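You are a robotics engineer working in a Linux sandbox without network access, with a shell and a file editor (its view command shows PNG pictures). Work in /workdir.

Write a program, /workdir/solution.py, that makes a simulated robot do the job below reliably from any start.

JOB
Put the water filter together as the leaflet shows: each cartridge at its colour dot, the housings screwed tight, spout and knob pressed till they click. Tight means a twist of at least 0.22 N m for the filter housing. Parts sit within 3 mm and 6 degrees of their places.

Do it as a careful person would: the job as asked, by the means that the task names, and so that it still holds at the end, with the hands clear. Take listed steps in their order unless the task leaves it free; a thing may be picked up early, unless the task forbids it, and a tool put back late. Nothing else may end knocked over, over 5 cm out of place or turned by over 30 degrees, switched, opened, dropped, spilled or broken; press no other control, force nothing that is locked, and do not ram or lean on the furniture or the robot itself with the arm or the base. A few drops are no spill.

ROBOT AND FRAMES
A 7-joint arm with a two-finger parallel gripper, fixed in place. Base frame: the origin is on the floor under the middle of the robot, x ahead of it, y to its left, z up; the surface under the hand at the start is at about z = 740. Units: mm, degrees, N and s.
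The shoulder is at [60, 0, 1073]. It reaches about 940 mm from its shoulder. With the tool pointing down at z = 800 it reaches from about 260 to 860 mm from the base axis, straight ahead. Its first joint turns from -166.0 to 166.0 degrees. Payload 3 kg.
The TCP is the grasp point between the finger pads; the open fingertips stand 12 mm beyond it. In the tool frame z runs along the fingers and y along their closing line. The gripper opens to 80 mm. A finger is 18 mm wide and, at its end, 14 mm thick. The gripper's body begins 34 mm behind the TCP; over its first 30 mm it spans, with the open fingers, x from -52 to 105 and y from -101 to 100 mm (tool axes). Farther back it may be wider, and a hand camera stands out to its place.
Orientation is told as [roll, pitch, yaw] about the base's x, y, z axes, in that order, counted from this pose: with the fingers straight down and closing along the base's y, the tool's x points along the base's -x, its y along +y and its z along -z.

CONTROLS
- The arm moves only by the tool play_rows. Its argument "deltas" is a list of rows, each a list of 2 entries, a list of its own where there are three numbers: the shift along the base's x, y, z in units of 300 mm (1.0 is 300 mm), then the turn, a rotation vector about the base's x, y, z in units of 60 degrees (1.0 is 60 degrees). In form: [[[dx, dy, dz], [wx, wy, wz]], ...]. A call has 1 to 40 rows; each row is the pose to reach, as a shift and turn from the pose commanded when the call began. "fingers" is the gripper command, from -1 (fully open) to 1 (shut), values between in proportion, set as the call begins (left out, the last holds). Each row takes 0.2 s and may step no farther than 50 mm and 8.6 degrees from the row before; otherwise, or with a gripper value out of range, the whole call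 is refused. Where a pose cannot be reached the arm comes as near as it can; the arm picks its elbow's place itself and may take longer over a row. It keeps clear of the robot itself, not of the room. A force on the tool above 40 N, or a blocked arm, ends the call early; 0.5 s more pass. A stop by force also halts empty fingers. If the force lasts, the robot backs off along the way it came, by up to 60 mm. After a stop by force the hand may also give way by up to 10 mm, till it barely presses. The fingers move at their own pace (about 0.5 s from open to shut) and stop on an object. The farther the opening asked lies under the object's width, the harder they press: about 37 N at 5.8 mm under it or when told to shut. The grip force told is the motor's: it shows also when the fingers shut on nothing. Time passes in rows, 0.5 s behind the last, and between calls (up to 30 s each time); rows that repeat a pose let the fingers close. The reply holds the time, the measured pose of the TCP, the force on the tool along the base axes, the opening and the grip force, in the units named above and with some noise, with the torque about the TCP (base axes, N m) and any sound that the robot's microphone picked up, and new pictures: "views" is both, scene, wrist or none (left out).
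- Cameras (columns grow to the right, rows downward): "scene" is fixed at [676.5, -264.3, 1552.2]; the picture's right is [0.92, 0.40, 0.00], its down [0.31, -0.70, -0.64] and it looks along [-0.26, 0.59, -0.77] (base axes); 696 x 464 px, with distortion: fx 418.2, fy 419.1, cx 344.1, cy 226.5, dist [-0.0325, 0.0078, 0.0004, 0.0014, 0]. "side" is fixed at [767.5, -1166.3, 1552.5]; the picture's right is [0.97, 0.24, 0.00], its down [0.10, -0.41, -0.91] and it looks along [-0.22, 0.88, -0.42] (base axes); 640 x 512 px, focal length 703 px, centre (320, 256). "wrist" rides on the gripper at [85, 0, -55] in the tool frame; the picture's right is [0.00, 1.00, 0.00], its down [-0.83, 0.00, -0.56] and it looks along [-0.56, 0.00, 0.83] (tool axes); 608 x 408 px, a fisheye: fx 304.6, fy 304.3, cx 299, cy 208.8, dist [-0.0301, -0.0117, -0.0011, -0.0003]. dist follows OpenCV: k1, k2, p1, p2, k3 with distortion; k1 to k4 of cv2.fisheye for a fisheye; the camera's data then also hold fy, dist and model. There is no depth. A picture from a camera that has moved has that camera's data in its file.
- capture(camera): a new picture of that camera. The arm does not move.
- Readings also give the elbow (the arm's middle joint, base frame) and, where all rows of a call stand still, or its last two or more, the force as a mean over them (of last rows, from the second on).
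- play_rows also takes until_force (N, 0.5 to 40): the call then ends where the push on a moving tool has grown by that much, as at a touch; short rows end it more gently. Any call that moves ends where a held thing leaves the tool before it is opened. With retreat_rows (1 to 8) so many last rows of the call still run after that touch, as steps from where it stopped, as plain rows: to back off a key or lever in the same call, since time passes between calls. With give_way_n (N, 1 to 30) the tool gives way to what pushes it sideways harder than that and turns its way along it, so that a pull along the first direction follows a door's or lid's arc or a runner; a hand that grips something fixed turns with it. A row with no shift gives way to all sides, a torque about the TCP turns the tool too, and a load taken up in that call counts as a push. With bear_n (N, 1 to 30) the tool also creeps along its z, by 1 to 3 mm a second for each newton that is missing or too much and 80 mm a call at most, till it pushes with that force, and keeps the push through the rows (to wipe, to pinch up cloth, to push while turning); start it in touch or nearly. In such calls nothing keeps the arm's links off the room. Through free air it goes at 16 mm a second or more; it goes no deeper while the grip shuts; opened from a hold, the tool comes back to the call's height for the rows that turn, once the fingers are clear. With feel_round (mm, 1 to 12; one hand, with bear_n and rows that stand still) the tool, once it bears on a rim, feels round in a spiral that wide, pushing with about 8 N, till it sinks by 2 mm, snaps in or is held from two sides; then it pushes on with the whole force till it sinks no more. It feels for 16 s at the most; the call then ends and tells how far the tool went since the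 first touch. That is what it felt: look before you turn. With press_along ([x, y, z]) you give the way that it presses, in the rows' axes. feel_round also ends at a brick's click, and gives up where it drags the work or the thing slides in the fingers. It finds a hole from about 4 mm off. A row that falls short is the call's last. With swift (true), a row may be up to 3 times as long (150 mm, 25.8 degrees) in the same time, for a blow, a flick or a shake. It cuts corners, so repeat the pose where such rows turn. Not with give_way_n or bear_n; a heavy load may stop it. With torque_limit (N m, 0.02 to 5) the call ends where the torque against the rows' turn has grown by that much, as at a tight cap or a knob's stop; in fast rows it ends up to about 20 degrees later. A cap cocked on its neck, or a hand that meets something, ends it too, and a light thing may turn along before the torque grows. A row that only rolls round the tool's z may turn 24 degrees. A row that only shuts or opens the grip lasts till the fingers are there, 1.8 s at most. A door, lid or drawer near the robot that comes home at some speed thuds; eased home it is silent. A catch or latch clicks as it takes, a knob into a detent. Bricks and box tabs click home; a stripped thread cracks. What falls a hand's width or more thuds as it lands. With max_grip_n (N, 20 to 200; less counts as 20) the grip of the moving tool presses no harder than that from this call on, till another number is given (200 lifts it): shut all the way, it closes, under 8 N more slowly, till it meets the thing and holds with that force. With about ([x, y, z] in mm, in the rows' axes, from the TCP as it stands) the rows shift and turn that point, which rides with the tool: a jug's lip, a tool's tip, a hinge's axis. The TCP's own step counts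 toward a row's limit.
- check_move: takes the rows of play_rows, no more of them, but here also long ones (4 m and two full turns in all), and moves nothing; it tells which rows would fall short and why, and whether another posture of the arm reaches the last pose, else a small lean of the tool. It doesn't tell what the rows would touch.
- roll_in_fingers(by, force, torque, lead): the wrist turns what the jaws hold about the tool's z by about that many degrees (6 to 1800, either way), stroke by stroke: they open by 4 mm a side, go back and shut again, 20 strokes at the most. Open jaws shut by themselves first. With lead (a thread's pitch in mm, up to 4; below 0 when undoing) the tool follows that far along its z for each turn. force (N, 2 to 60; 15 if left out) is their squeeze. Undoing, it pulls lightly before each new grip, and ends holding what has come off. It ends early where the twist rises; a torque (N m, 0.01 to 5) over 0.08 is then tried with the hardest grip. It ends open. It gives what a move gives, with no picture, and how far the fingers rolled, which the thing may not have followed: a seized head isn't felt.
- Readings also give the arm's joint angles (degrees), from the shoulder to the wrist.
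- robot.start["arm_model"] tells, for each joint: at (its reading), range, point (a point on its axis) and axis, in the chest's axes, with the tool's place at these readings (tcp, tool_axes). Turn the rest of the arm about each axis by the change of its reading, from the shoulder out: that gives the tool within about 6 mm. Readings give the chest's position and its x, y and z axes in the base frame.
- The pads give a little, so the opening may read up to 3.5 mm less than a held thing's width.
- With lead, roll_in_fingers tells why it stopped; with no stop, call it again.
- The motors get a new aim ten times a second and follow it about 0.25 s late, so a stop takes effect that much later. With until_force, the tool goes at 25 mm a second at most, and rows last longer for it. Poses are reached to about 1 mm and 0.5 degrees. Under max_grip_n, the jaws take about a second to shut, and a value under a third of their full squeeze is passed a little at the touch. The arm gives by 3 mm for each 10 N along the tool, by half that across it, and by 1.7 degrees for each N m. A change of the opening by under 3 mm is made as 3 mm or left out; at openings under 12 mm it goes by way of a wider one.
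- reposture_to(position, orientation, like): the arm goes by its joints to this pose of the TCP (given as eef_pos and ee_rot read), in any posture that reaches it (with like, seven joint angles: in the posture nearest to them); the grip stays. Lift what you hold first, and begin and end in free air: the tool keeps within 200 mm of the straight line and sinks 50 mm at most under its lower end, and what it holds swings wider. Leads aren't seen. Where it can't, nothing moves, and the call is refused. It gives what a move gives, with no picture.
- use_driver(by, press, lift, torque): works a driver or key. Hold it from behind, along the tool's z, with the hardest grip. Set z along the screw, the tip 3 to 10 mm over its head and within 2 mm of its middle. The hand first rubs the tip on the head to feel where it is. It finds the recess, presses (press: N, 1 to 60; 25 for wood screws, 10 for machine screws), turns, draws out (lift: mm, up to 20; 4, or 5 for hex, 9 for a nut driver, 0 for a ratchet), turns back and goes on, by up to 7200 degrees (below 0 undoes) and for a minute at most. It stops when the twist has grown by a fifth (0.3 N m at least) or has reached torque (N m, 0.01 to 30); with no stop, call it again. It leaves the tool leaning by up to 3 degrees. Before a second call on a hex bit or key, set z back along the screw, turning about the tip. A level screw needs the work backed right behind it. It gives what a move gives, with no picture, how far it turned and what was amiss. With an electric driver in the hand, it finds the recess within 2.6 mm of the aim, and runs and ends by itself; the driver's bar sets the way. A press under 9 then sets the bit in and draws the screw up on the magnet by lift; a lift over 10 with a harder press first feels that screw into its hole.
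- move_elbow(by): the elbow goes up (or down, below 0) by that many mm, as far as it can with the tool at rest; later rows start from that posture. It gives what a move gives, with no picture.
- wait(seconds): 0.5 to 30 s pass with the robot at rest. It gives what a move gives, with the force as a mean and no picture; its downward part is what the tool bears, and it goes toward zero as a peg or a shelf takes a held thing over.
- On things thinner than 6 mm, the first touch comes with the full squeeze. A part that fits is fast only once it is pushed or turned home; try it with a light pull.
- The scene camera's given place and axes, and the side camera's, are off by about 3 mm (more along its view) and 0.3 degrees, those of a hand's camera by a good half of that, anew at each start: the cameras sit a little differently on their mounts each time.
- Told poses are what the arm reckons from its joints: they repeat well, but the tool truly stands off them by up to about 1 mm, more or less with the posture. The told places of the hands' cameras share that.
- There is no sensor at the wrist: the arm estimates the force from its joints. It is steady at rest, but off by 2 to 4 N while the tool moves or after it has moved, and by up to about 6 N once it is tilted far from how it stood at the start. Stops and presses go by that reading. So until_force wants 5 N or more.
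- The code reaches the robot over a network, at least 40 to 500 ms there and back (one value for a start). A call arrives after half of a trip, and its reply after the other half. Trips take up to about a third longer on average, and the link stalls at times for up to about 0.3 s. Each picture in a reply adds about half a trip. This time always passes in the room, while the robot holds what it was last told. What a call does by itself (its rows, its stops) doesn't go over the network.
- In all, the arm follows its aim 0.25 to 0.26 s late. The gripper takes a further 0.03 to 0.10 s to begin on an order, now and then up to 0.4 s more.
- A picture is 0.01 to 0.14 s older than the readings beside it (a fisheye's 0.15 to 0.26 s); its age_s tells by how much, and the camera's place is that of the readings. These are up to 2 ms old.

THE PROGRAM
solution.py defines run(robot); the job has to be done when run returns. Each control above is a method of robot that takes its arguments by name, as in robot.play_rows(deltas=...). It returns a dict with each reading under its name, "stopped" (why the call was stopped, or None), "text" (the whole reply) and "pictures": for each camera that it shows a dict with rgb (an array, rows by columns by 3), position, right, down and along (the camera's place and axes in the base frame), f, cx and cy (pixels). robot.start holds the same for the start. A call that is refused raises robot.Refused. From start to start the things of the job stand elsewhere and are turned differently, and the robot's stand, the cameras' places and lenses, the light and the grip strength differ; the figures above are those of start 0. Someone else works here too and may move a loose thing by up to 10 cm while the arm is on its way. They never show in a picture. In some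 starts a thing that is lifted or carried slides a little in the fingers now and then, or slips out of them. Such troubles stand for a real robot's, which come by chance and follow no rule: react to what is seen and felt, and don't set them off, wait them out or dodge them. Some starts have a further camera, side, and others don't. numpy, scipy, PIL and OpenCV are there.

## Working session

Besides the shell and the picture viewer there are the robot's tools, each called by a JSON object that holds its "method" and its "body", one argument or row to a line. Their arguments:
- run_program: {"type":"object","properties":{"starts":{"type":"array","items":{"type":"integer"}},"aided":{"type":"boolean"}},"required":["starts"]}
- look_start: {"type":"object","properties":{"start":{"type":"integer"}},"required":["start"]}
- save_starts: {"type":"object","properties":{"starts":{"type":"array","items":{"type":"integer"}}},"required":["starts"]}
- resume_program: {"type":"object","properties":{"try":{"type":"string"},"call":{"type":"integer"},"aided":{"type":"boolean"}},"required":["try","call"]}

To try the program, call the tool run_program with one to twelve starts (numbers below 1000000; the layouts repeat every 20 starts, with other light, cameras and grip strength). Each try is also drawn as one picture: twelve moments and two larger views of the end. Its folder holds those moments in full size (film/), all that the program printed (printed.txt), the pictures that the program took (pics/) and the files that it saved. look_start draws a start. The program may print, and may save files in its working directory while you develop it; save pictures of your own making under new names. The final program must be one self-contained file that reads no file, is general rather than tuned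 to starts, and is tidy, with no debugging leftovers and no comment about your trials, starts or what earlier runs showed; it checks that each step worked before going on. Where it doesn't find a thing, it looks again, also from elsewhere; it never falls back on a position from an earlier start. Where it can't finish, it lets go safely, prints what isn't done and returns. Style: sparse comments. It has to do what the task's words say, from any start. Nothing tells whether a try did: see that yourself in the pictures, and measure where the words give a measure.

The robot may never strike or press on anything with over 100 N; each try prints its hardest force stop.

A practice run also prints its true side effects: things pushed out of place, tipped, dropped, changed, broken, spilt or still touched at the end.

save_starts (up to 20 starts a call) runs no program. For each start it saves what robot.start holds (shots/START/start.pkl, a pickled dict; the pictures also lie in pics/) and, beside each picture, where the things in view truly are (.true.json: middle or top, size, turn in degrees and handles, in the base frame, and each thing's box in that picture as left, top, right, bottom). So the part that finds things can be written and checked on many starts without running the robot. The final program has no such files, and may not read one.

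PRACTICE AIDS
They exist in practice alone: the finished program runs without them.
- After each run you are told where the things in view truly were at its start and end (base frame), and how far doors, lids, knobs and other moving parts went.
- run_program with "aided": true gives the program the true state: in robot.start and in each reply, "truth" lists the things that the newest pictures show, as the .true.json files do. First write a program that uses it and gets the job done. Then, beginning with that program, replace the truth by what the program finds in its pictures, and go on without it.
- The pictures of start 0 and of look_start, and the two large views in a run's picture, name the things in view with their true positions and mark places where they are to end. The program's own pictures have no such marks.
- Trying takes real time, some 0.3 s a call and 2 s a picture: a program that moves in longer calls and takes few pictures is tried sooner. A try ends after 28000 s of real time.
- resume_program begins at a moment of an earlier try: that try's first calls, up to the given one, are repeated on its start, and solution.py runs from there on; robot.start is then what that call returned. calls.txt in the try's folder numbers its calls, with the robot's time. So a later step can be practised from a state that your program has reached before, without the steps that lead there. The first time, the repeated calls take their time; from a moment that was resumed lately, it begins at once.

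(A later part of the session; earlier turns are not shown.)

```bash
cd /workdir; cat src/f_job.py
```

```text
# ---------------------------------------------------------------- the work

HOVER = 35.0
CLEAR = 925.0
TIGHT = 0.5
PECKS = ((0, 0), (0, 0), (1.5, 0), (-1.5, 0), (3, 0), (-3, 0), (0, 1.5), (0, -1.5), (4.5, 0), (-4.5, 0))


def tray_of(kind):
    return next(name for name, kinds in PACKED.items() if kind in kinds)


def grips(kind, T, leans=None):
    """Poses of the tool that take a standing part."""
    part = PARTS[kind]
    if kind == 'spout':
        return [T @ tool_pose(part.grip, 180, part.lean)]
    x, y, z = part.grip
    z = max(z, 12.6) if T[2, 3] < TABLE + TRAY_RIM - 2 else z
    return [T @ flat(0, 0, 0, yaw) @ tool_pose((x, side * y, z + 1.5 * (lean != part.lean)), 0, lean)
            for yaw in range(0, 360, 5) for side in ((1, -1) if y else (1,)) for lean in leans or [part.lean]]


def lying_grips(kind, T):
    """Poses of the tool that take a lying part near its top end, such that a lean of the hand stands it up."""
    top = SHAPES[kind].height
    ways = ((-72, top - 16), (-90, top - 14), (-90, top / 2 + 30), (-90, 74), (45, top - 18), (54, top - 18))
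    return [T @ tool_pose((0, 0, z), heading(-np.sign(lean) * T[2, :2]) + swing, lean) @ pose((0, 0, -back))
            for lean, z in ways for swing in range(-22, 23, 11) for back in (3, 7, 10)]


class Job:
    def __init__(self, robot):
        self.arm = Arm(robot)
        self.bench = Bench(self.arm)
        self.origin, self.mishap = None, []
        self.on_seat, self.turned = False, 0

    def take(self, kind, T, tool):
        """Grips a part; tells whether it was still there."""
        arm, bench, part, shape = self.arm, self.bench, PARTS[kind], SHAPES[kind]
        way = T[:3, 2] if tilt(T) < 45 else UP
        proud = max(0, ((apply(T, shape.verts) - tool[:3, 3]) @ way).max())
        views = []
        if kind == 'spout':
            # Chrome shows its ends badly, so it is seen from the side as well.
            sides = [T @ tool_pose((27, 0, 250), yaw) for yaw in (90, -90)]
            arm.travel(min(sides, key=lambda U: abs(roll_needed(U) + 45)), gap=80)
            views.append(bench.look())
        arm.travel(at_height(tool, max(TRAVEL, tool[2, 3] + proud + 80)), gap=80)
        views.append(bench.look())
        if not bench.unchanged(views[-1]):
            return False
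        arm.descend(pose((proud + 35) * way) @ tool, gap=part.opening)
        seen = bench.refind(views + [bench.look()], kind, T, 6)
        if seen is None:
            return False
        tool = seen @ inv(T) @ tool
        arm.descend(pose((proud + 16) * way) @ tool)
        arm.descend(tool, step=4)
        arm.settle(tool)
        arm.fingers(0)
        if abs(arm.gap - part.width) > max(1, 0.06 * part.width):
            arm.fingers(part.opening)
            raise Trouble(f'the fingers did not get the {kind}')
        bench.loose[kind] = [U for U in bench.loose[kind] if U is not T]
        spin = 0 if kind == 'spout' else heading((inv(seen) @ tool)[:, 1]) - 90
        self.origin = arm.pose
        arm.in_hand, arm.held = kind, inv(arm.pose) @ seen @ flat(0, 0, 0, spin)
        return True

    def lift(self):
        if not self.arm.move(raised(self.arm.pose, 25), step=6):
            raise Trouble(f'the {self.arm.in_hand} did not come up')

    def carry(self, tool):
        """Takes the held part to high over a pose of the tool."""
        self.arm.travel(at_height(tool, max(TRAVEL, CLEAR + PARTS[self.arm.in_hand].grip[2])))

    def put_down(self, tool):
        self.carry(tool)
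        if self.arm.feel(raised(tool, 30)):
            self.arm.feel(raised(tool, -2), step=2, force=6)
        if self.arm.wound_up:
            raise Trouble(f'the arm can not set the {self.arm.in_hand} down')
        self.arm.let_go()

    def rearrange(self, kind, T, keep_off=None):
        """Stands a part that is hemmed in, askew or lying on a free place, or first a neighbour that is in the way.

        Tells whether that part was still there."""
        arm, bench, part = self.arm, self.bench, PARTS[kind]
        cramp = partial(bench.cramp, gap=part.opening, points=bench.obstacles(T), grasping=True)
        if tilt(T) > 45 and kind in CARTRIDGES:
            # Its ends are alike, but it has most likely toppled away from the hand.
            ends = T.copy(), T @ pose(SHAPES[kind].height * UP, (0, 180, 0))
            T[:] = min(ends, key=lambda U: min(map(cramp, lying_grips(kind, U))) + sum(apart(U, pose(p)) for p in self.mishap) / 20)
        tools = lying_grips(kind, T) if tilt(T) > 45 else grips(kind, T, (0, 10, 20, -12, -25, -40))
        tool = min(tools, key=cramp)
        neighbour = cramp(tool) > BLOCKED and keep_off is None and bench.in_the_way(T, tools, part.opening)
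        if neighbour:
            return self.rearrange(*neighbour, keep_off=T)
        if cramp(tool) > BLOCKED + 3:
            raise Trouble(f'the hand has no room to take the {kind}')
        if not self.take(kind, T, tool):
            return False
        self.lift()
        bench.measure_held(bench.look())

        def cost(place):
            nearness = 0 if keep_off is None else np.exp(3 - apart(place, keep_off) / 50)
            return cramp(place @ inv(arm.held)) + cramp(place @ tool_pose(part.grip, 0, part.lean)) + nearness

        place = min((pose(p) @ turn for p in bench.free_places(kind) for turn in yaws(0, 170, 20)), key=cost, default=None)
        if place is None or cost(place) > BLOCKED:
            raise Trouble(f'there is no free place for the {kind}')
        self.put_down(place @ inv(arm.held))
        bench.loose[kind].append(pose(place[:3, 3]))
        return True

    def pick(self, kind, wary):
        """Lifts a part of a kind, first one that is on the base or else stands; if wary, from a free place."""
        bench, gap, misses = self.bench, PARTS[kind].opening, 0
        for _ in range(8):
            if bench.loose[kind]:
                T = min(bench.loose[kind], key=lambda T: (not bench.on_base(T[:3, 3]), tilt(T) > 45, apart(T, pose(SHOULDER))))
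                tool = bench.roomiest(grips(kind, T), gap, T)
                if kind == 'spout' or not (wary or tilt(T) > 0.1 or bench.cramp(tool, gap, bench.obstacles(T), True) > BLOCKED):
                    if self.take(kind, T, tool):
                        return self.lift()
                elif self.rearrange(kind, T):
                    wary = False
                    continue
            misses += 1
            everywhere = misses > 1 or not bench.loose[kind]
            bench.scan(tray_of(kind), self.mishap + everywhere * bench.surroundings())
            if everywhere and not bench.loose[kind]:
                break
        raise Lost(f'no {kind} was found')

    def bring(self, kind, xy):
        """Carries the held part to just over its seat; gives the pose in which it will be home."""
        arm, bench, part = self.arm, self.bench, PARTS[kind]
        for _ in range(3):
            turns = (-90,) if kind == 'spout' else range(0, 360, 5)
            tools = [bench.base @ flat(*xy, part.home, turn) @ inv(arm.held) for turn in turns]
            seat = inv(bench.base) @ bench.roomiest(tools, part.width + 8) @ arm.held
            if apart(arm.part, bench.base @ seat) > 8:
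                self.carry(bench.base @ seat @ inv(arm.held))
            for _ in range(3):
                view = bench.look()
                bench.measure_held(view)
                if not bench.follow_base(view, xy):
                    break
                hover = bench.base @ at_height(seat, part.entry + HOVER) @ inv(arm.held)
                if abs(arm.pose[2, 3] - hover[2, 3]) < 25 and norm(rotvec(hover @ inv(arm.pose))) < 4:
                    return self.cartridge_top(view, xy, bench.base @ seat) if kind == 'cap' else bench.base @ seat
                arm.descend(hover)
            bench.find_base()
        raise Trouble('the base could not be made out')

    def cartridge_top(self, view, xy, seat):
        """A cartridge may lean in its neck, so the cap goes where its top is seen."""
        kind, T = next((kind, T) for kind, T in self.bench.fitted if kind in CARTRIDGES and norm(T[:2, 3] - xy) < 10)
        T, support = fit([view], SHAPES[kind], self.bench.base @ T, (1, 1, 0.3, 1, 1, 0))
        return pose((apply(T, (0, 0, 100)) - seat[:3, 3]) * (1, 1, 0)) @ seat if support > 0.35 else seat

    def insert(self, kind, xy):
        """Lowers the held part into its seat; if it lands on a rim, looks again and then tries a little to each side."""
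        arm, part = self.arm, PARTS[kind]
        for peck in PECKS[:None if kind == 'spout' else 4]:
            home = self.bring(kind, xy) @ flat(*peck, 0) @ inv(arm.held)

            def at(foot):
                return raised(home, foot - part.home)

            arm.descend(at(part.entry + 5))
            arm.settle(at(part.entry + 5), arm.held[:3, 3])
            if kind == 'seal':
                # The inner finger has to open above the neck's rim.
                arm.move(at_height(home, max(at(part.entry + 2)[2, 3], TABLE + NECK_TOP + 14.5)), step=1, until_force=6)
                return
            if kind != 'housing' or (arm.feel(at(part.entry - 8), step=1.5) and arm.feel(at(NECK_TOP + 3), step=4)):
                arm.feel(at(THREAD_START + 1 if kind == 'housing' else part.home + 1), step=1.2, force=7)
            arm.press(7)
            if arm.pose[2, 3] < at(part.inside)[2, 3]:
                return
            arm.move(at(part.entry + HOVER), step=8)
        raise Trouble(f'the {kind} does not go onto its seat')

    def push_down(self, kind, xy, gap, foot, across=None):
        """Presses a part on its seat with the fingertips till its foot is at a height; tells whether it got there."""
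        arm, bench, part = self.arm, self.bench, PARTS[kind]
        tips = (*xy, foot + SHAPES[kind].height)
        turns = range(0, 360, 5) if across is None else [across + flip + d for flip in (0, 180) for d in range(-20, 21, 5)]
        home = bench.roomiest([bench.base @ tool_pose(tips, yaw, part.lean) @ pose((0, 0, -12)) for yaw in turns], gap)
        start = raised(home, part.inside - foot + 7)
        arm.rise(start[2, 3] + 12)
        if not arm.swing(at_height(home, arm.pose[2, 3]), step=15, gap=gap):
            raise Trouble(f'the hand can not turn over the {kind}')
        arm.descend(start)
        arm.settle(start)
        arm.move(raised(home, 2), step=1.5, until_force=6)
        return abs(arm.push(home[2, 3], 30, click=kind == 'knob') - home[2, 3]) < 2.5

    def centre_seal(self, xy, T):
        """Takes a seal that is perched on its neck by its outside and shifts it to the middle."""
        arm, bench = self.arm, self.bench
        shift = (apply(bench.base, (*xy, 0)) - T[:3, 3]) * (1, 1, 0)
        tool = bench.roomiest([tool_pose((*T[:2, 3], TABLE + SLAB + 14.5), heading(shift) + flip) for flip in (0, 180)], 74)
        arm.travel(at_height(tool, TRAVEL), gap=74)
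        arm.descend(raised(tool, 30))
        arm.descend(tool, step=4)
        arm.fingers(54)
        arm.feel(pose(shift) @ tool, step=2)
        arm.fingers(70)

    def seat_seal(self, xy):
        """First flush with the neck's rim, which centres it, then down the neck; crosswise if it hangs."""
        for across in (90, 0, 45, 135):
            self.push_down('seal', xy, 38, NECK_TOP - SHAPES['seal'].height, across)
            self.push_down('seal', xy, 50, SLAB, across)
            if self.is_home('seal', xy):
                return
        raise Trouble('the seal does not go down its neck')

    def regrip(self):
        """Lets go of a housing on its thread, turns the wrist back and takes it squarely again."""
        arm, part = self.arm, PARTS['housing']
        housing = flat(*arm.part[:2, 3], np.clip(arm.part[2, 3], TABLE + part.home, TABLE + THREAD_START))
        arm.let_go()
        back = arm.roll + 170
        yaw = heading(arm.pose[:, 1]) - 90 + back
        arm.move(tool_pose((*arm.pose[:2, 3], apply(housing, part.grip)[2]), yaw), spin=back)
        housing, support = fit([self.bench.look()], SHAPES['housing'], housing, (2, 2, 0.5, 0, 0, 0), reaches=(9, 5, 3, 2))
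        if support < 0.3:
            raise Trouble('the housing is not on its neck')
        arm.settle(housing @ tool_pose(part.grip, yaw))
        arm.fingers(0)
        arm.in_hand, arm.held = 'housing', inv(arm.pose) @ housing

    def screw(self):
        """Turns the held housing down its thread, stroke by stroke, till it holds the twist at rest."""
        arm = self.arm
        for count in range(12):
            if count == 0 or arm.roll > 60:
                self.regrip()
            before, stroke = heading(arm.pose[:, 1]), min(280, 95 - arm.roll)
            tight = arm.twist(stroke, 8, bear_n=6, torque_limit=0.3) and any(arm.nudge(2) > TIGHT for _ in range(8))
            self.turned += wrap(before - heading(arm.pose[:, 1]) - stroke / 2) + stroke / 2
            if tight:
                arm.nudge(-1)
                if self.turned > 360 or arm.part[2, 3] < TABLE + PARTS['housing'].home + 2:
                    return
                # Tight so soon means cocked: back till the thread drops in.
                back = min(self.turned + 120, arm.roll + 170)
                arm.twist(-back, 8, bear_n=4)
                self.turned = max(0, self.turned - back)
        raise Trouble('the housing does not get tight')

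    def inspect(self, kind, xy):
        """Looks at a seat from over it; gives the pose of the part that is on it, or None."""
        arm, bench, part, shape = self.arm, self.bench, PARTS[kind], SHAPES[kind]
        seat = bench.base @ flat(*xy, part.home, -90)
        height = TABLE + part.home + shape.height + 55
        if apart(arm.pose, seat) > 10:
            tool = bench.roomiest([bench.base @ tool_pose((*xy, height - TABLE), yaw, part.lean) for yaw in range(0, 360, 5)], 80)
            arm.travel(at_height(tool, TRAVEL), gap=80)
            arm.descend(tool)
        arm.rise(height)
        view = bench.look()
        others = [(SHAPES[k], bench.base @ T) for k, T in bench.fitted if norm(T[:2, 3] - xy) > 10]
        others += [(assembly([]), bench.base)] if kind == 'trim ring' else []
        places = seat[:3, 3] + grid(np.arange(-6, 6.1, 1.5), np.arange(-6, 6.1, 1.5), np.arange(-3, 20))
        score, T = search([view], shape, places, [attitude(seat)], 2, others)[0]
        T, support = fit([view], shape, T, (1, 1, 1.5, 1, 1, 3 * (kind == 'spout')), others)
        return T if score > 0.3 and support > 0.3 else None

    def is_home(self, kind, xy):
        """A look confirms what was felt; only a seal can hang above where the fingertips went."""
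        T = self.inspect(kind, xy)
        if T is None:
            return False
        off = inv(self.bench.base @ flat(*xy, PARTS[kind].home, -90)) @ T
        return norm(rotvec(off)) < 4.5 and (kind != 'seal' or off[2, 3] < 2.7)

    def fasten(self, kind, xy):
        """Takes a part that is on its seat, in the hand or not, all the way home."""
        arm, part = self.arm, PARTS[kind]
        snaps = kind in ('knob', 'spout')
        if arm.in_hand:
            if kind == 'housing':
                self.screw()
            elif kind != 'seal':
                arm.push(arm.pose[2, 3] - (arm.part[2, 3] - TABLE - part.home), 30 if kind == 'spout' else 18, click=snaps)
            arm.let_go()
        if kind == 'seal':
            return self.seat_seal(xy)
        if kind not in ('housing', 'spout') and not (snaps and arm.clicked):
            if not self.push_down(kind, xy, 26 if kind == 'trim ring' else 3, part.home):
                raise Trouble(f'the {kind} does not go home')
        if snaps and not arm.clicked:
            raise Trouble(f'the {kind} has not clicked')
        if not self.is_home(kind, xy):
            raise Trouble(f'the {kind} is not home on its seat')

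    def free_hand(self):
        """Leaves a part that is still in the fingers on its seat, or else where it came from."""
        if self.arm.in_hand and self.on_seat:
            self.arm.let_go()
        elif self.arm.in_hand:
            self.put_down(self.origin)

    def take_stock(self, kind, xy, thorough):
        """After a mishap: gives the pose of the part if it is in its seat, and else finds where it is."""
        bench = self.bench
        self.free_hand()
        bench.find_base()
        seat, T = bench.base @ flat(*xy, 0), self.inspect(kind, xy)
        if (T is None or thorough) and bench.scan(tray_of(kind), self.mishap):
            T = None
        if T is None:
            T = next((U for U in bench.loose[kind] if apart(U, seat) < 20 and tilt(U) < 45), None)
        bench.loose[kind] = [U for U in bench.loose[kind] if apart(U, seat) > 20 or tilt(U) > 45]
        if T is None or kind in ('seal', 'spout') or apart(T, seat) < 4.5:
            return T
        bench.loose[kind].append(T)
        return None

    def install(self, kind, xy):
        arm, bench = self.arm, self.bench
        arm.clicked, self.turned = False, 0
        for attempt in range(6):
            try:
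                seated = self.take_stock(kind, xy, thorough=attempt % 2 == 0) if attempt else None
                self.on_seat = seated is not None
                if not self.on_seat:
                    self.pick(kind, wary=attempt >= 2)
                    self.insert(kind, xy)
                    self.on_seat = True
                elif kind == 'seal':
                    self.centre_seal(xy, seated)
                elif kind in ('housing', 'spout'):
                    self.take_seated(kind, seated)
                self.fasten(kind, xy)
                return bench.add(kind, bench.base @ flat(*xy, PARTS[kind].home, -90))
            except Lost:
                raise
            except Trouble as trouble:
                print(f'Trying the {kind} again: {trouble}.')
                self.mishap = [arm.pose[:3, 3]]
        raise Trouble(f'the {kind} could not be fitted')

    def take_seated(self, kind, T):
        """Takes hold of a part that is on its seat already; a spout is swivelled to the front."""
        arm, T = self.arm, flat(*T[:3, 3], heading(T[:, 0]))
        if not self.take(kind, T, self.bench.roomiest(grips(kind, T), PARTS[kind].opening)):
            raise Trouble(f'the {kind} could not be taken on its seat')
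        if kind == 'spout':
            turn = wrap(heading(self.bench.base[:, 0]) - 90 - heading(arm.part[:, 0]))
            arm.move(arm.part @ flat(0, 0, 0, turn) @ inv(arm.held), until_force=10)

    def steps(self):
        yield from (('seal', xy) for xy in NECKS)
        yield from zip(self.bench.order, NECKS)
        yield from ((kind, xy) for kind in ('cap', 'housing') for xy in NECKS)
        yield from (('knob', STEM), ('trim ring', BOSS), ('spout', BOSS))

    def withdraw(self):
        try:
            self.free_hand()
            self.arm.rise(TRAVEL + 50)
        except Trouble as trouble:
            print(f'The hand may not be clear: {trouble}.')


def run(robot):
    job = Job(robot)
    try:
        job.bench.survey()
        for kind, xy in job.steps():
            job.install(kind, xy)
        print('The water filter is put together.')
    except Trouble as trouble:
        left = ', '.join(f'{job.bench.missing(kind)} x {kind}' for kind in PARTS if job.bench.missing(kind))
        print(f'Stopped: {trouble}. Not fitted: {left}.')
    job.withdraw()
```

```bash
cd /workdir; cat src/a_geom.py src/b_vision.py
```

```text
"""Puts the water filter together in the order of its leaflet."""
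from collections import namedtuple
from functools import partial
from itertools import permutations, product

import cv2
import numpy as np
from numpy.linalg import inv, norm
from scipy.ndimage import gaussian_filter1d
from scipy.spatial import ConvexHull, KDTree
from scipy.spatial.transform import Rotation

UP = np.array([0.0, 0.0, 1.0])


class Trouble(Exception):
    """A step did not work out."""


class Lost(Trouble):
    """A part is nowhere to be seen."""


# ---------------------------------------------------------------- geometry

def pose(p=(0, 0, 0), turn=(0, 0, 0)):
    T = np.eye(4)
    T[:3, :3] = Rotation.from_rotvec(turn, degrees=True).as_matrix()
    T[:3, 3] = p
    return T


def flat(x, y, z, yaw=0.0):
    return pose((x, y, z), (0, 0, yaw))


def tool_pose(p, yaw, lean=0.0):
    """Fingers down; at yaw 0 the camera looks along +x, and a lean tips the hand toward the camera."""
    return flat(*p, yaw) @ pose(turn=(0, 180 - lean, 0))


def raised(T, dz):
    return pose((0, 0, dz)) @ T


def apply(T, pts):
    return np.asarray(pts, float) @ T[:3, :3].T + T[:3, 3]


def rotvec(T):
    return Rotation.from_matrix(T[:3, :3]).as_rotvec(degrees=True)


def unit(v):
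    return v / (norm(v, axis=-1, keepdims=True) + 1e-12)


def wrap(deg):
    return (deg + 180) % 360 - 180


def heading(v):
    return np.degrees(np.arctan2(v[1], v[0]))


def tilt(T):
    return np.degrees(np.arccos(np.clip(T[2, 2], -1, 1)))


def apart(T, U, pts=((0, 0, 0),)):
    """The least distance in plan between points that ride with one pose and with the other."""
    return norm((apply(T, pts)[:, None] - apply(U, pts))[..., :2], axis=2).min()


def circle(r, z, n=48):
    a = np.arange(n) * 2 * np.pi / n
    return np.c_[r * np.cos(a), r * np.sin(a), np.full(n, float(z))]


def grid(xs, ys=(0,), zs=(0,)):
    return np.stack(np.meshgrid(xs, ys, zs), -1).reshape(-1, 3).astype(float)


def square(reach, step):
    line = np.arange(-reach, reach + 1e-6, step)
    return grid(line, line)


class Convex:
    def __init__(self, verts):
        self.verts = np.asarray(verts, float)
        self.planes = np.unique(ConvexHull(self.verts).equations.round(5), axis=0)
        self.mid = self.verts.mean(0)
        self.radius = norm(self.verts - self.mid, axis=1).max()

    def hides(self, eye, pts, grow=0.0):
        """Which lines from the eye to the points pass through this solid."""
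        d = pts - eye
        out = np.zeros(len(pts), bool)
        near = norm(np.cross(unit(d), self.mid - eye), axis=1) < self.radius + grow
        if near.any():
            rate = d[near] @ self.planes[:, :3].T
            rate[np.abs(rate) < 1e-9] = 1e-9
            t = (grow - self.planes[:, 3] - self.planes[:, :3] @ eye) / rate
            enter = np.where(rate < 0, t, 0).max(1)
            out[near] = enter < np.where(rate > 0, t, 1).min(1).clip(max=1)
        return out

    def outline(self, eye, spacing):
        """Points of the silhouette, with tangents and outward directions."""
        along = unit(self.mid - eye)
        u = unit(np.cross(along, (0.3, 0.5, 0.81)))
        d = self.verts - eye
        image = np.c_[d @ u, d @ np.cross(along, u)] / (d @ along)[:, None]
        loop = self.verts[cv2.convexHull((1e3 * image).astype(np.float32), returnPoints=False)[:, 0]]
        loop = np.vstack([loop, loop[:1]])
        s = np.r_[0, np.cumsum(norm(np.diff(loop, axis=0), axis=1))]
        at = np.arange(0, s[-1], spacing)
        pts, ahead, behind = (np.stack([np.interp((at + k) % s[-1], s, c) for c in loop.T], 1) for k in (0, 0.7, -0.7))
        return pts, unit(ahead - behind), unit(pts - self.mid)

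    def column(self):
        """Points round the room that this solid and all beneath it take up."""
        ring = self.outline(self.mid + 3000 * UP, 4)[0] * (1, 1, 0)
        return np.vstack([ring + z * UP for z in np.arange(self.verts[:, 2].max(), 0, -8)])


def lathe(profile, at=(0, 0, 0)):
    return Convex(np.vstack([circle(r, z) for r, z in profile]) + at)


def pipe(a, b, r):
    a, b = np.array(a, float), np.array(b, float)
    ring = Rotation.align_vectors([b - a], [UP])[0].apply(circle(r, 0, 16))
    return Convex(np.vstack([a + ring, b + ring]))


class Shape:
    """Convex solids and round holes (centre, radius, depth), each with the cue that shows its edge."""

    def __init__(self, solids, holes=(), colour=None, spots=(), hollow=False, bulk=None):
        self.solids, self.holes, self.colour, self.spots, self.hollow = solids, holes, colour, spots, hollow
        self.verts = np.vstack([solid.verts for solid, _ in solids])
        self.radius, _, self.height = self.verts.max(0)
        self.middle, self.axis = pose((0, 0, self.height / 2)), np.linspace(0, self.height, 7)[:, None] * UP
        self.reach = norm(np.ptp(self.verts, axis=0)) / 2
        self.bulk = np.vstack([solid.column() for solid, _ in solids]) if bulk is None else bulk

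    def hides(self, eye, pts, grow=0.0, skip=None):
        out = np.zeros(len(pts), bool)
        for solid, _ in self.solids:
            if solid is not skip:
                out |= solid.hides(eye, pts, grow)
        return out

    def contour(self, eye, spacing):
        """Visible edges as (cue, points, tangents, directions in which the cue falls)."""
        parts = []
        for solid, cue in self.solids:
            if cue:
                pts, tangent, out = solid.outline(eye, spacing)
                keep = ~self.hides(eye, pts, 0.2, skip=solid)
                parts.append((cue, pts[keep], tangent[keep], out[keep]))
        for centre, r, depth, cue in self.holes:
            radial = circle(1, 0, max(14, int(2 * np.pi * r / spacing)))
            pts = centre + r * radial
            keep = ~self.hides(eye, pts + 0.5 * UP)
            pts[radial @ (eye - centre) < r, 2] -= depth
            parts.append((cue, pts[keep], np.cross(UP, radial)[keep], -radial[keep]))
        return [part for part in parts if len(part[1])]


# ---------------------------------------------------------------- pictures

CUES = {'light': (1 / 3, 1 / 3, 1 / 3), 'dark': (-1 / 3, -1 / 3, -1 / 3), 'orange': (0.7, 0, -0.7),
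        'green': (-0.7, 1, -0.3), 'blue': (-1, 0, 1), 'navy': (-1, 0, 0.4)}
# Tests on the logarithms of red over green, blue over green, and green over the picture's white.
COLOURS = {'green': lambda r, b, v: (r < -0.4) & (b < -0.12),
           'orange': lambda r, b, v: (r > 0.3) & (b < -0.35) & (v > -1.1),
           'blue': lambda r, b, v: (b - r > 0.2) & (b > 0.05),
           'deep blue': lambda r, b, v: (b - r > 0.55) & (b > 0.25),
           'black': lambda r, b, v: (abs(r) < 0.2) & (abs(b) < 0.2) & (v < -0.62),
           'white': lambda r, b, v: (abs(r) < 0.1) & (abs(b + 0.05) < 0.1) & (v > -0.55),
           'grey': lambda r, b, v: (abs(r) < 0.15) & (abs(b) < 0.15) & (v > -0.75),
           'slate': lambda r, b, v: (b - r > 0.035) & (b - r < 0.25)}


class View:
    """A picture of the hand's fisheye camera, with the tool's pose, and the hand and its load that hide part of it."""

    def __init__(self, pic, tool, hand, load=(), white=None):
        self.told = np.array(pic['position'], float), np.array([pic['right'], pic['down'], pic['along']], float)
        self.eye, self.axes = self.told
        self.tool, self.hand, self.load = tool, hand, load
        self.f = np.array([pic['f'], pic['fy']], float)
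        self.c = np.array([pic['cx'], pic['cy']], float)
        self.dist = np.array(pic['dist'], float)
        rgb = np.asarray(pic['rgb'], np.float32)
        grey = rgb.mean(2)
        lo, hi = np.percentile(grey, (60, 90))
        self.white = np.median(rgb[(grey >= lo) & (grey <= hi)], axis=0)
        tint = self.white if white is None else white * self.white.mean() / white.mean()
        self.rgb = (rgb / tint).astype(np.float32)
        self.size = np.array(grey.shape[::-1])
        self.fields = {}

    def mounted(self, error):
        """Corrects the camera's place by a shift and a turn in the tool's axes."""
        R = self.tool[:3, :3]
        self.eye = self.told[0] + R @ error[:3]
        self.axes = self.told[1] @ (R @ pose(turn=error[3:6])[:3, :3] @ R.T).T
        return self

    def project(self, pts):
        q = (pts - self.eye) @ self.axes.T
        r = np.hypot(q[..., 0], q[..., 1]) + 1e-9
        t = np.minimum(np.arctan2(r, q[..., 2]), 1.5)
        t2, k = t * t, self.dist
        s = t * (1 + t2 * (k[0] + t2 * (k[1] + t2 * (k[2] + t2 * k[3])))) / r
        return q[..., :2] * s[..., None] * self.f + self.c

    def inside(self, px, margin=3):
        framed = ((px > margin) & (px < self.size - 1 - margin)).all(-1)
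        return framed & (norm(px - self.c, axis=-1) < 0.49 * self.size[0] - margin)

    def visible(self, pts, others=()):
        ok = self.inside(self.project(pts))
        for shape, T in [(self.hand, self.tool), *self.load, *others]:
            if ok.any() and not shape.hollow:
                back = inv(T)
                ok[ok] = ~shape.hides(apply(back, self.eye), apply(back, pts[ok] + 2.5 * unit(self.eye - pts[ok])), 0.5)
        return ok

    def sample(self, px, image=None):
        px = np.asarray(px, np.float32)
        rows = px.reshape(-1, px.shape[-2], 2)
        out = cv2.remap(self.rgb if image is None else image, rows[..., 0], rows[..., 1], cv2.INTER_LINEAR)
        return out.reshape(*px.shape[:-1], -1)

    def tones(self, pts):
        r, g, b = np.moveaxis(np.log(self.sample(self.project(pts)) + 0.01), -1, 0)
        return r - g, b - g, g

    def field(self, cue, blur):
        """The direction in which a cue falls, saturated; for 'any', an edge's doubled angle."""
        if (cue, blur) not in self.fields:
            soft = cv2.GaussianBlur(np.log(self.rgb + 0.15), (0, 0), blur)
            dy, dx = np.array(np.gradient(soft, axis=(0, 1))) * -blur
            if cue == 'any':
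                xx, xy, yy = (dx * dx).mean(2), (dx * dy).mean(2), (dy * dy).mean(2)
                field = np.dstack([xx - yy, 2 * xy]) / (xx + yy + 0.012 ** 2)[..., None]
            else:
                field = np.dstack([dx @ CUES[cue], dy @ CUES[cue]])
                field /= np.sqrt((field ** 2).sum(2, keepdims=True) + 0.012 ** 2)
            self.fields[cue, blur] = field.astype(np.float32)
        return self.fields[cue, blur]

    def scale(self, p):
        """Pixels to the millimetre at a point."""
        return self.f[0] / norm(p - self.eye)

    def trace(self, shape, T, spacing, others):
        """A shape's visible edges as (cue, share of all its edges, own points, pixels, tangents, normals)."""
        parts = shape.contour(apply(inv(T), self.eye), spacing)
        count = sum(len(part[1]) for part in parts)
        for cue, local, tangent, out in parts:
            keep = self.visible(apply(T, local), others)
            if keep.any():
                px, ahead, outside = (self.project(apply(T, (local + 0.1 * d)[keep])) for d in (0, tangent, out))
                t = unit(ahead - px)
                n = t[:, ::-1] * (1, -1)
                yield cue, 1 / count, local[keep], px, t, n * np.sign(((outside - px) * n).sum(1, keepdims=True))


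def edges(view, shape, T, reach, others=()):
    """For each visible point of a shape the best edge within reach (px): point, edge pixel, normal, weight."""
    found = [(np.zeros((0, 3)), np.zeros((0, 2)), np.zeros((0, 2)), np.zeros(0))]
    steps = np.arange(-reach - 2.5, reach + 2.51, 0.5)
    s = steps[4:-4]
    for cue, _, local, px, t, n in view.trace(shape, T, np.clip(3 / view.scale(T[:3, 3]), 1.2, 5), others):
        line = px[:, None] + steps[:, None] * n[:, None]
        colour = sum(view.sample(line + k * t[:, None]) for k in (-1, 0, 1)) / 3
        slope = -2 * gaussian_filter1d(colour, 1.3, axis=1, order=1)[:, 4:-4]
        g = norm(slope, axis=2) / 1.7 if cue == 'any' else slope @ np.array(CUES[cue])
        peak = (g[:, 1:-1] >= g[:, :-2]) & (g[:, 1:-1] > g[:, 2:])
        merit = np.where(peak, np.sqrt(g[:, 1:-1].clip(0)) * np.exp(-0.5 * (s[1:-1] / reach) ** 2), 0)
        i, row = merit.argmax(1) + 1, np.arange(len(px))
        a, b, c = g[row, i - 1], g[row, i], g[row, i + 1]
        offset = s[i] + np.clip(0.25 * (a - c) / np.minimum(a - 2 * b + c, -1e-9), -0.5, 0.5)
        found.append((local, px + offset[:, None] * n, n, (merit.max(1) > 0) * np.clip((b - 0.008) / 0.03, 0, 1)))
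    return [np.concatenate(column) for column in zip(*found)]


def align(state, shape, sigma, reaches, others=()):
    """Finds the x, of prior width sigma, for which state(x) = (views, pose) lays a shape on its edges.

    Also gives the share of the outline that then has an edge, with all directions counting alike."""
    sigma = np.array(sigma, float)
    x, free = np.zeros(len(sigma)), np.flatnonzero(sigma)
    prior = 1 / sigma[free] ** 2

    def misfit(x):
        views, T = state(x)
        return np.concatenate([((v.project(apply(T, pts)) - px) * n).sum(1) for v, (pts, px, n, _) in zip(views, seen)])

    for reach in reaches:
        views, T = state(x)
        seen = [edges(v, shape, T, reach, others) for v in views]
        weight = np.concatenate([found[3] for found in seen])
        if len(weight) < 10:
            return 0 * x, 0.0
        for _ in range(4):
            r = misfit(x)
            J = np.stack([(misfit(x + 0.01 * np.eye(len(x))[k]) - r) / 0.01 for k in free], 1)
            w = weight / (1 + (3 * r / reach) ** 2) / max(1.0, reach / 3) ** 2
            x[free] -= np.linalg.solve(J.T @ (w[:, None] * J) + np.diag(prior), J.T @ (w * r) + prior * x[free])
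    sector = np.concatenate([np.round(heading(found[2].T) / 45).astype(int) % 8 for found in seen])
    return x, float(np.average(weight * (np.abs(misfit(x)) < 1.2), weights=1 / (4 + np.bincount(sector)[sector])))


def fit(views, shape, T, sigma, others=(), pivot=(0, 0, 0), reaches=(5, 3, 2, 1.5)):
    """Refines a pose by shifts and turns in its own axes."""
    before, after = T @ pose(pivot), inv(pose(pivot))
    x, support = align(lambda x: (views, before @ pose(x[:3], x[3:]) @ after), shape, sigma, reaches, others)
    return before @ pose(x[:3], x[3:]) @ after, support


def likeness(views, shape, T, shifts, blur, others=()):
    """How well outline and colour agree with the pictures (up to 1), at T moved by each shift."""
    paint = np.ones(len(shifts))
    if shape.colour:
        spots = apply(T, shape.spots) + shifts[:, None]
        right = [COLOURS[shape.colour](*v.tones(spots)) for v in views]
        if np.any(right, axis=0).mean(1).max() < 0.3:
            return 0 * paint
        seen = np.array([v.visible(spots.reshape(-1, 3), others).reshape(spots.shape[:2]) for v in views])
        paint = np.clip((seen & right).mean(2).sum(0) / np.maximum(seen.mean(2).sum(0), 0.3) / 0.6, 0, 1)
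    total, weight = np.zeros((2, len(shifts)))
    for view in views:
        for cue, share, local, _, _, n in view.trace(shape, T, shape.reach / 9, others):
            if cue == 'any':
                n = np.c_[n[:, 0] ** 2 - n[:, 1] ** 2, 2 * n[:, 0] * n[:, 1]]
            px = view.project(apply(T, local) + shifts[:, None])
            ok = view.inside(px)
            total += share * (ok * (view.sample(px, view.field(cue, blur)) * n).sum(2)).sum(1)
            weight += share * ok.sum(1)
    return paint * total / np.maximum(weight, 0.5)


def search(views, shape, places, turns=(np.eye(4),), blur=1.5, others=()):
    """Ranks the poses that the places and turns give, best first, as (likeness, pose)."""
    cells = np.unique((places - places.min(0)) // max(40, shape.reach), axis=0, return_inverse=True)[1].ravel()
    found = []
    for cell in range(cells.max() + 1):
        group = places[cells == cell]
        middle = group.mean(0)
        for turn in turns:
            scores = likeness(views, shape, pose(middle) @ turn, group - middle, blur, others)
            found.append((scores.max(), pose(group[scores.argmax()]) @ turn))
    return sorted(found, key=lambda hit: -hit[0])


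def yaws(middle, reach, step):
    return [flat(0, 0, 0, middle + d) for d in np.arange(-reach, reach + 1e-6, step)]


def attitude(T):
    return pose(turn=rotvec(T))
```

```bash
cd /workdir; cat src/c_parts.py src/d_arm.py src/z_test.py tmp/plan.py
```

```text
# ---------------------------------------------------------------- the kit

TABLE = 740.0
TRAY_FLOOR, TRAY_RIM, RAIL_LINE = 4.0, 12.0, -51.0
HOLDER = (105.0, -52.0, 6.0)
# Places on the filter's base: from the middle of its foot, x along it, y to its back.
SLAB, NECK_TOP, BOSS_TOP, STEM_TOP = 30.0, 44.0, 52.0, 42.0
NECKS = ((-125.0, 0.0), (-35.0, 0.0), (55.0, 0.0))
BOSS, STEM = (135.1, 20.25), (143.1, -26.65)
DOTS = [(x - 35, -50, 15) for x, _ in NECKS]


def cartridge(cue, colour):
    body = lathe([(17.5, 0), (18.5, 1), (18.5, 98.5), (17, 100)])
    return Shape([(body, cue)], [((0, 0, 100), 6.0, 0, 'light')], colour, circle(11, 94, 5))


def tray(length, width, rails=()):
    corners = square(1, 2) * (length / 2 - 16, width / 2 - 16, 0)
    rim, wall = (Convex(np.vstack([c + circle(r, z - d, 16) for c in corners for d in (0, 1)]))
                 for r, z in ((16, TRAY_RIM), (11, TRAY_RIM - 1.5)))
    bars = [(Convex(grid((-124, 124), (y - 3, y + 3), (TRAY_RIM - 0.5, TRAY_RIM))), 'light') for y in rails]
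    bulk = np.vstack([solid.column() for solid in (rim, wall, *(bar for bar, _ in bars))])
    spots = square(1, 2 / 3) * (length / 2 - 18, width / 2 - 18, 0) + TRAY_FLOOR * UP
    return Shape([(Convex(rim.verts - UP), 'blue'), *bars], (), 'slate', spots, hollow=True, bulk=bulk)


GOOSENECK = [(0, 0, 54), *[(27 - 27 * np.cos(a), 0, 131 + 27 * np.sin(a)) for a in np.linspace(0, np.pi, 7)], (54, 0, 114)]
SHEET = grid(np.linspace(-205, 205, 30), np.linspace(0, 1, 30)) @ [(1, 0, 0), (0, 134, 274), (0, 0, 0)]
SHAPES = {
    'seal': Shape([(lathe([(27.5, 0), (28, 0.5), (28, 3.5), (27.5, 4)]), 'dark')], [((0, 0, 4), 24, 4, 'dark')],
                  'black', circle(26, 3, 8), hollow=True),
    'sediment cartridge': cartridge('any', 'white'),
    'carbon cartridge': cartridge('dark', 'black'),
    'mineral cartridge': cartridge('orange', 'orange'),
    'cap': Shape([(lathe([(21.6, 0), (21.6, 10.6), (20.1, 12.2)]), 'green')], (), 'green', circle(13, 12, 5)),
    'housing': Shape([(lathe([(28.4, 0), (28.4, 18)]), 'blue'), (lathe([(27.3, 17), (26.6, 117), (21.5, 122.5)]), 'any')],
                     (), 'blue', circle(14, 115, 5)),
    'knob': Shape([(lathe([(12.5, 0), (12.4, 15.5), (11.2, 19)]), 'navy')], (), 'deep blue', circle(6, 19, 5)),
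    'trim ring': Shape([(lathe([(18, 0), (18, 7.8), (14.4, 12)]), None)],
                       [((0, 0, 12), 11.6, 0, 'light'), ((0, 0, 12), 14.4, 0, 'any'), ((0, 0, 7.8), 18, 0, 'any')]),
    'spout': Shape([(lathe([(13, 16), (13, 46), (5, 54)]), 'any'),
                    *[(pipe(a, b, 5), 'any') for a, b in zip(GOOSENECK, GOOSENECK[1:])]]),
    'cartridge tray': tray(288, 228, (RAIL_LINE - 18, RAIL_LINE + 18)),
    'housing tray': tray(288, 197),
    'leaflet': Shape([(Convex(np.vstack([SHEET, SHEET + (0, 1, 0)])), 'any')], hollow=True, bulk=SHEET),
}
RIMS = {'cartridge tray': tray(288, 228), 'housing tray': SHAPES['housing tray']}
CARTRIDGES = ('sediment cartridge', 'carbon cartridge', 'mineral cartridge')
PACKED = {'cartridge tray': (*CARTRIDGES, 'cap', 'seal'), 'housing tray': ('housing', 'spout', 'knob', 'trim ring')}

# width between the pads, opening on the way down, grip point and lean in the part's axes,
# heights of its foot where it meets its seat, where it is surely in and where it is home,
# the least likeness that counts, and the rating that leaves no doubt
Part = namedtuple('Part', 'count width opening grip lean entry inside home likely sure')
PARTS = {
    'seal': Part(3, 4.5, 16, (0, 26, 11), 0, NECK_TOP, NECK_TOP, SLAB, 0.55, 0.72),
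    **{kind: Part(1, 36.5, 52, (0, 0, 80), 0, 54, 42, SLAB, 0.55, 0.82) for kind in CARTRIDGES},
    'cap': Part(3, 42.7, 52, (0, 0, 14), 0, 130, 127.5, 121, 0.6, 0.8),
    'housing': Part(3, 54.5, 67, (0, 0, 108), 0, 133, 47, 34, 0.5, 0.6),
    'knob': Part(1, 25.2, 35, (0, 0, 15), 0, STEM_TOP, 39, 30.5, 0.6, 0.72),
    'trim ring': Part(1, 34.5, 44, (0, 0, 15), 8, BOSS_TOP, 48, SLAB, 0.5, 0.64),
    'spout': Part(1, 10, 26, (1.8, 0, 138), 15, BOSS_TOP, 48, 36, 0.33, 0.36),
}
THREAD_START = 40.0


def fallen(kind):
    """Attitudes in which a dropped part may rest, about the point under its middle."""
    shape = SHAPES[kind]
    if kind in (*CARTRIDGES, 'housing'):
        return [flat(0, 0, shape.radius, yaw) @ pose(turn=(0, 90, 0)) @ inv(shape.middle)
                for yaw in range(0, 360 if kind == 'housing' else 180, 12)]
    return [pose((0, 0, 10))] + [flat(0, 0, 0.3 * shape.radius, yaw) @ pose(turn=(0, 17, 0)) for yaw in range(0, 360, 60)]


def assembly(fitted):
    """The filter's base with the parts (kind, pose on the base) that are on it."""
    def taken(xy, *kinds):
        return any(kind in kinds and norm(T[:2, 3] - xy) < 10 for kind, T in fitted)

    solids = [(Convex(grid((-170, 170), (-50, 50), (0, SLAB - 0.5))), None),
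              (lathe([(11, SLAB), (11, BOSS_TOP)], (*BOSS, 0)), None)]
    solids += [(lathe([(23, SLAB), (23, NECK_TOP)], (*xy, 0)), None) for xy in NECKS]
    holes = [((*xy, NECK_TOP), 19.9, 0, 'light') for xy in NECKS if not taken(xy, 'housing', *CARTRIDGES)]
    if not taken(BOSS, 'spout'):
        holes.append(((*BOSS, BOSS_TOP), 6.4, 0, 'light'))
    if not taken(STEM, 'knob'):
        solids.append((lathe([(3.4, SLAB), (3.4, STEM_TOP - 1.5), (2.2, STEM_TOP)], (*STEM, 0)), 'orange'))
    for kind, T in fitted:
        if kind == 'housing' or not taken(T[:2, 3], 'housing'):
            firm = kind in ('seal', 'housing', 'knob')
            solids += [(Convex(apply(T, solid.verts)), cue if firm else None) for solid, cue in SHAPES[kind].solids]
    return Shape(solids, holes)


def hand_boxes(gap):
    """The fingers, the body, the camera, the wrist and the room between the pads, as corners in the tool's axes."""
    g = gap / 2
    boxes = [((-w, w), sorted((s * g, s * (g + t))), zs) for s in (1, -1) for w, t, zs in ((9, 14, (-12, 12)), (12, 28, (-34, -12)))]
    boxes += [((-31, 31), (-101, 101), (-105, -34)), ((-52, -30), (-21, 21), (-80, -38)),
              ((30, 105), (-25, 25), (-85, -34)), ((-52, 52), (-52, 52), (-160, -105)),
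              ((-62, 62), (-75, 75), (-330, -160)), ((-9, 9), (-g, g), (-34, 12))]
    return np.array(boxes, float).transpose(0, 2, 1)


def hand_shape(gap):
    return Shape([(Convex(grid(*(box + [[-0.7], [0.7]]).T)), None) for box in hand_boxes(gap)[:5]], bulk=())


# ---------------------------------------------------------------- the arm

SHOULDER = np.array([60.0, 0.0, 1073.0])
FLANGE, FOLDED, STRETCHED = 207.0, 185.0, 703.0
TRAVEL = 1000.0
STILL = ((0, 0, 0), (0, 0, 0))


def roll_needed(T):
    """The last joint's angle at a pose, with the elbow upright."""
    return wrap(heading(T[:3, 3] - SHOULDER) - heading(T[:3, 1]) + 135) - 45


def span(T):
    """How far the wrist would be from the shoulder."""
    flange = T[:3, 3] - FLANGE * T[:3, 2] - SHOULDER
    return norm(flange - 88 * unit(flange - (flange @ T[:3, 2]) * T[:3, 2]))


def within_reach(T):
    for _ in range(80):
        if not FOLDED + 45 < span(T) < STRETCHED:
            T = pose(5 * np.sign(STRETCHED - span(T)) * unit((T[:3, 3] - SHOULDER) * (1, 1, 0))) @ T
    return T


def strained(T):
    """A tool that leans far has to point across or toward the robot, and with the camera below it only one way round."""
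    outward = T[:3, 2] @ unit((T[:3, 3] - SHOULDER) * (1, 1, 0))
    return tilt(T) < 150 and (outward > 0.35 or T[2, 0] < 0 < roll_needed(T))


def at_height(T, z):
    return raised(T, z - T[2, 3])


class Arm:
    def __init__(self, robot):
        self.robot, self.reply = robot, robot.start
        self.in_hand, self.held = None, None
        self.clicked, self.wound_up = False, False

    @property
    def pose(self):
        turn = Rotation.from_euler('xyz', self.reply['ee_rot'], degrees=True).as_rotvec(degrees=True)
        return pose(self.reply['eef_pos'], turn) @ pose(turn=(0, 180, 0))

    @property
    def part(self):
        return self.pose @ self.held

    @property
    def gap(self):
        return self.reply['finger_gap']

    @property
    def roll(self):
        return self.reply['joint angles'][6]

    def rows(self, steps, gap=None, **options):
        """Plays (shift, turn) steps, in mm and degrees from where the tool is; tells whether they all ran."""
        if gap is not None:
            options['fingers'] = 1 - gap / 40
        deltas = [[(np.array(d) / 300).tolist(), (np.array(w) / 60).tolist()] for d, w in steps]
        try:
            self.reply = self.robot.play_rows(deltas=deltas, **options)
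        except self.robot.Refused as refusal:
            raise Trouble(f'a move was refused ({refusal})')
        self.clicked |= any(sound in str(self.reply.get('heard')) for sound in ('snap', 'click'))
        if self.in_hand and ('left the tool' in str(self.reply['stopped']) or self.gap < PARTS[self.in_hand].width / 2):
            self.in_hand = None
            raise Trouble('the part slipped out of the fingers')
        return not self.reply['stopped']

    def fingers(self, gap):
        self.rows([STILL] * (6 if gap == 0 else 3), gap=gap, max_grip_n=60)

    def let_go(self):
        kind, self.in_hand = self.in_hand, None
        self.fingers(PARTS[kind].width + 9)

    def move(self, goal, step=45, spin=0.0, **options):
        """A straight move with eased ends; spin is the part of the turn that is made about the vertical."""
        start = self.pose
        shift = goal[:3, 3] - start[:3, 3]
        rest = rotvec(flat(0, 0, 0, -spin) @ goal @ inv(start))
        count = int(np.ceil(max(norm(shift) / step, (abs(spin) + norm(rest)) / 8, 1)))
        speed = np.r_[0.33, 0.67, np.ones(count - 2), 0.67, 0.33] if count > 2 else np.ones(count)
        shares = np.cumsum(speed) / speed.sum()
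        for part in np.array_split(shares, np.ceil(max(len(shares) / 38, abs(spin) / 150))):
            now = self.pose
            steps = [(start[:3, 3] + s * shift - now[:3, 3],
                      rotvec(flat(0, 0, 0, s * spin) @ pose(turn=s * rest) @ start @ inv(now))) for s in part]
            if not self.rows(steps + steps[-1:], **options):
                return False
            rest_of_way = inv(self.pose) @ pose(now[:3, 3] + steps[-1][0], steps[-1][1]) @ attitude(now)
            if 'out of reach' in self.reply['text'] and (norm(rest_of_way[:3, 3]) > 8 or norm(rotvec(rest_of_way)) > 4):
                self.wound_up = True
                return False
        return True

    def rise(self, z):
        return z - self.pose[2, 3] < 3 or self.move(within_reach(at_height(self.pose, z)), step=35)

    def swing(self, goal, **options):
        """A move that turns the way that the wrist allows."""
        now = self.pose
        spin = heading(goal[:3, 1]) - heading(now[:3, 1])
        wanted = wrap(heading(goal[:3, 3] - SHOULDER) - heading(now[:3, 3] - SHOULDER)) + self.roll - roll_needed(goal)
        return self.move(goal, spin=wanted + wrap(spin - wanted), **options)

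    def unwind(self):
        """Goes by the joints to a plain posture high over the table."""
        bearing = float(np.clip(heading(self.pose[:3, 3] - SHOULDER), -60, 80))
        try:
            self.reply = self.robot.reposture_to(position=apply(flat(*SHOULDER, bearing), (450, 0, 60)).tolist(),
                                                 orientation=[0, 0, bearing], like=[bearing, -15, 0, 125, 0, 70, 0])
        except self.robot.Refused as refusal:
            raise Trouble(f'the arm can not be unwound ({refusal})')
        self.wound_up = False

    def travel(self, goal, **options):
        """Up, then across above everything."""
        for _ in range(2):
            risen = self.rise(min(goal[2, 3], TRAVEL + 70))
            if self.wound_up or abs(self.reply['joint angles'][4]) > 140:
                self.unwind()
            elif not risen:
                break
            if self.swing(within_reach(goal), **options):
                return
            if not self.wound_up:
                break
        raise Trouble('a move was cut short')

    def feel(self, goal, step=20, force=8, **options):
        """A slow move that ends at a touch; tells whether it got there."""
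        for _ in range(4):
            before = self.pose[:3, 3]
            if self.move(goal, step, until_force=force, **options):
                return True
            if self.wound_up or norm(self.pose[:3, 3] - before) < 2:
                break
        return norm(self.pose[:3, 3] - goal[:3, 3]) < 1

    def descend(self, goal, **options):
        if not self.feel(goal, **options):
            raise Trouble('the hand met something on the way down')

    def settle(self, goal, tip=(0, 0, 0)):
        """Takes out the small error that a move leaves at a point of the tool."""
        for _ in range(4):
            error = (apply(goal, tip) - apply(self.pose, tip)) * (1, 1, 0)
            if norm(error) > 0.35:
                self.rows([(0.6 * error, (0, 0, 0))] * 2)

    def press(self, force, rows=7, **options):
        self.rows([STILL] * rows, bear_n=force, press_along=[0, 0, -1], **options)

    def push(self, z, most, click=False):
        """Bears down, harder only while nothing gives, till the tool rests at z or the part clicks; gives its height."""
        force = 6
        while force <= most and not (click and self.clicked):
            before = self.pose[2, 3]
            self.press(force)
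            if before - self.pose[2, 3] < 0.6:
                if force > 12 and not click and self.pose[2, 3] - z < 1.5:
                    break
                force += 4
        lowest = self.pose[2, 3]
        self.press(1, rows=4)
        return lowest

    def twist(self, angle, rate, **options):
        """Turns clockwise; tells whether the twist limit ended it."""
        count = int(np.ceil(abs(angle) / rate))
        steps = [((0, 0, 0), (0, 0, -angle * k / count)) for k in range(1, count + 1)]
        return not self.rows(steps + steps[-1:], **options)

    def nudge(self, angle):
        """Turns a little clockwise and tells the twist that it then holds at rest."""
        self.rows([((0, 0, 0), (0, 0, -angle))] * 5)
        return self.reply['moment'][2]

# ================================================================ practice harness
_bring, _done, _steps, _install = Job.bring, set(), Job.steps, Job.install
def _bring1(s, kind, xy):
    key = (kind.split()[-1], NECKS.index(xy) if xy in NECKS else 0)
    if key in PLAN and key not in _done:
        _done.add(key)
        how = PLAN[key]
        if callable(how):
            how(s)
        else:
            share, foot, turn = how
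            here, there = s.arm.pose, apply(s.bench.base, (*xy, 0))
            goal = at_height(pose(share * (there - here[:3, 3])) @ here, TABLE + foot + PARTS[kind].grip[2])
            s.arm.rise(max(goal[2, 3], 1000)); s.arm.move(at_height(goal, s.arm.pose[2, 3])); s.arm.feel(goal @ pose(turn=turn))
            s.arm.in_hand = None
            s.arm.fingers(80)
        _say('## TEST DROP', key)
        raise Trouble('practice drop')
    return _bring(s, kind, xy)
Job.bring = _bring1
Job.steps = lambda s: [(k, xy) for k, xy in _steps(s) if k.split()[-1] in STEPS]
def _install1(s, kind, xy):
    try: _install(s, kind, xy)
    except Trouble as t:
        print('GAVE UP', kind, t); s.free_hand()
Job.install = _install1
STEPS = ('seal', 'cartridge', 'cap', 'housing', 'knob', 'ring', 'spout')
PLAN = {('cartridge', 0): (0.0, 150, (0, 5, 0)), ('cartridge', 2): (0.35, 170, (0, -6, 0)), ('cap', 1): (0.0, 200, (0, 3, 0)),
        ('housing', 0): (0.0, 60, (0, 22, 0)), ('housing', 2): (0.0, 60, (0, -22, 0)), ('knob', 0): (0.0, 180, (0, 2, 0)), ('ring', 0): (0.0, 180, (0, 2, 0))}
```

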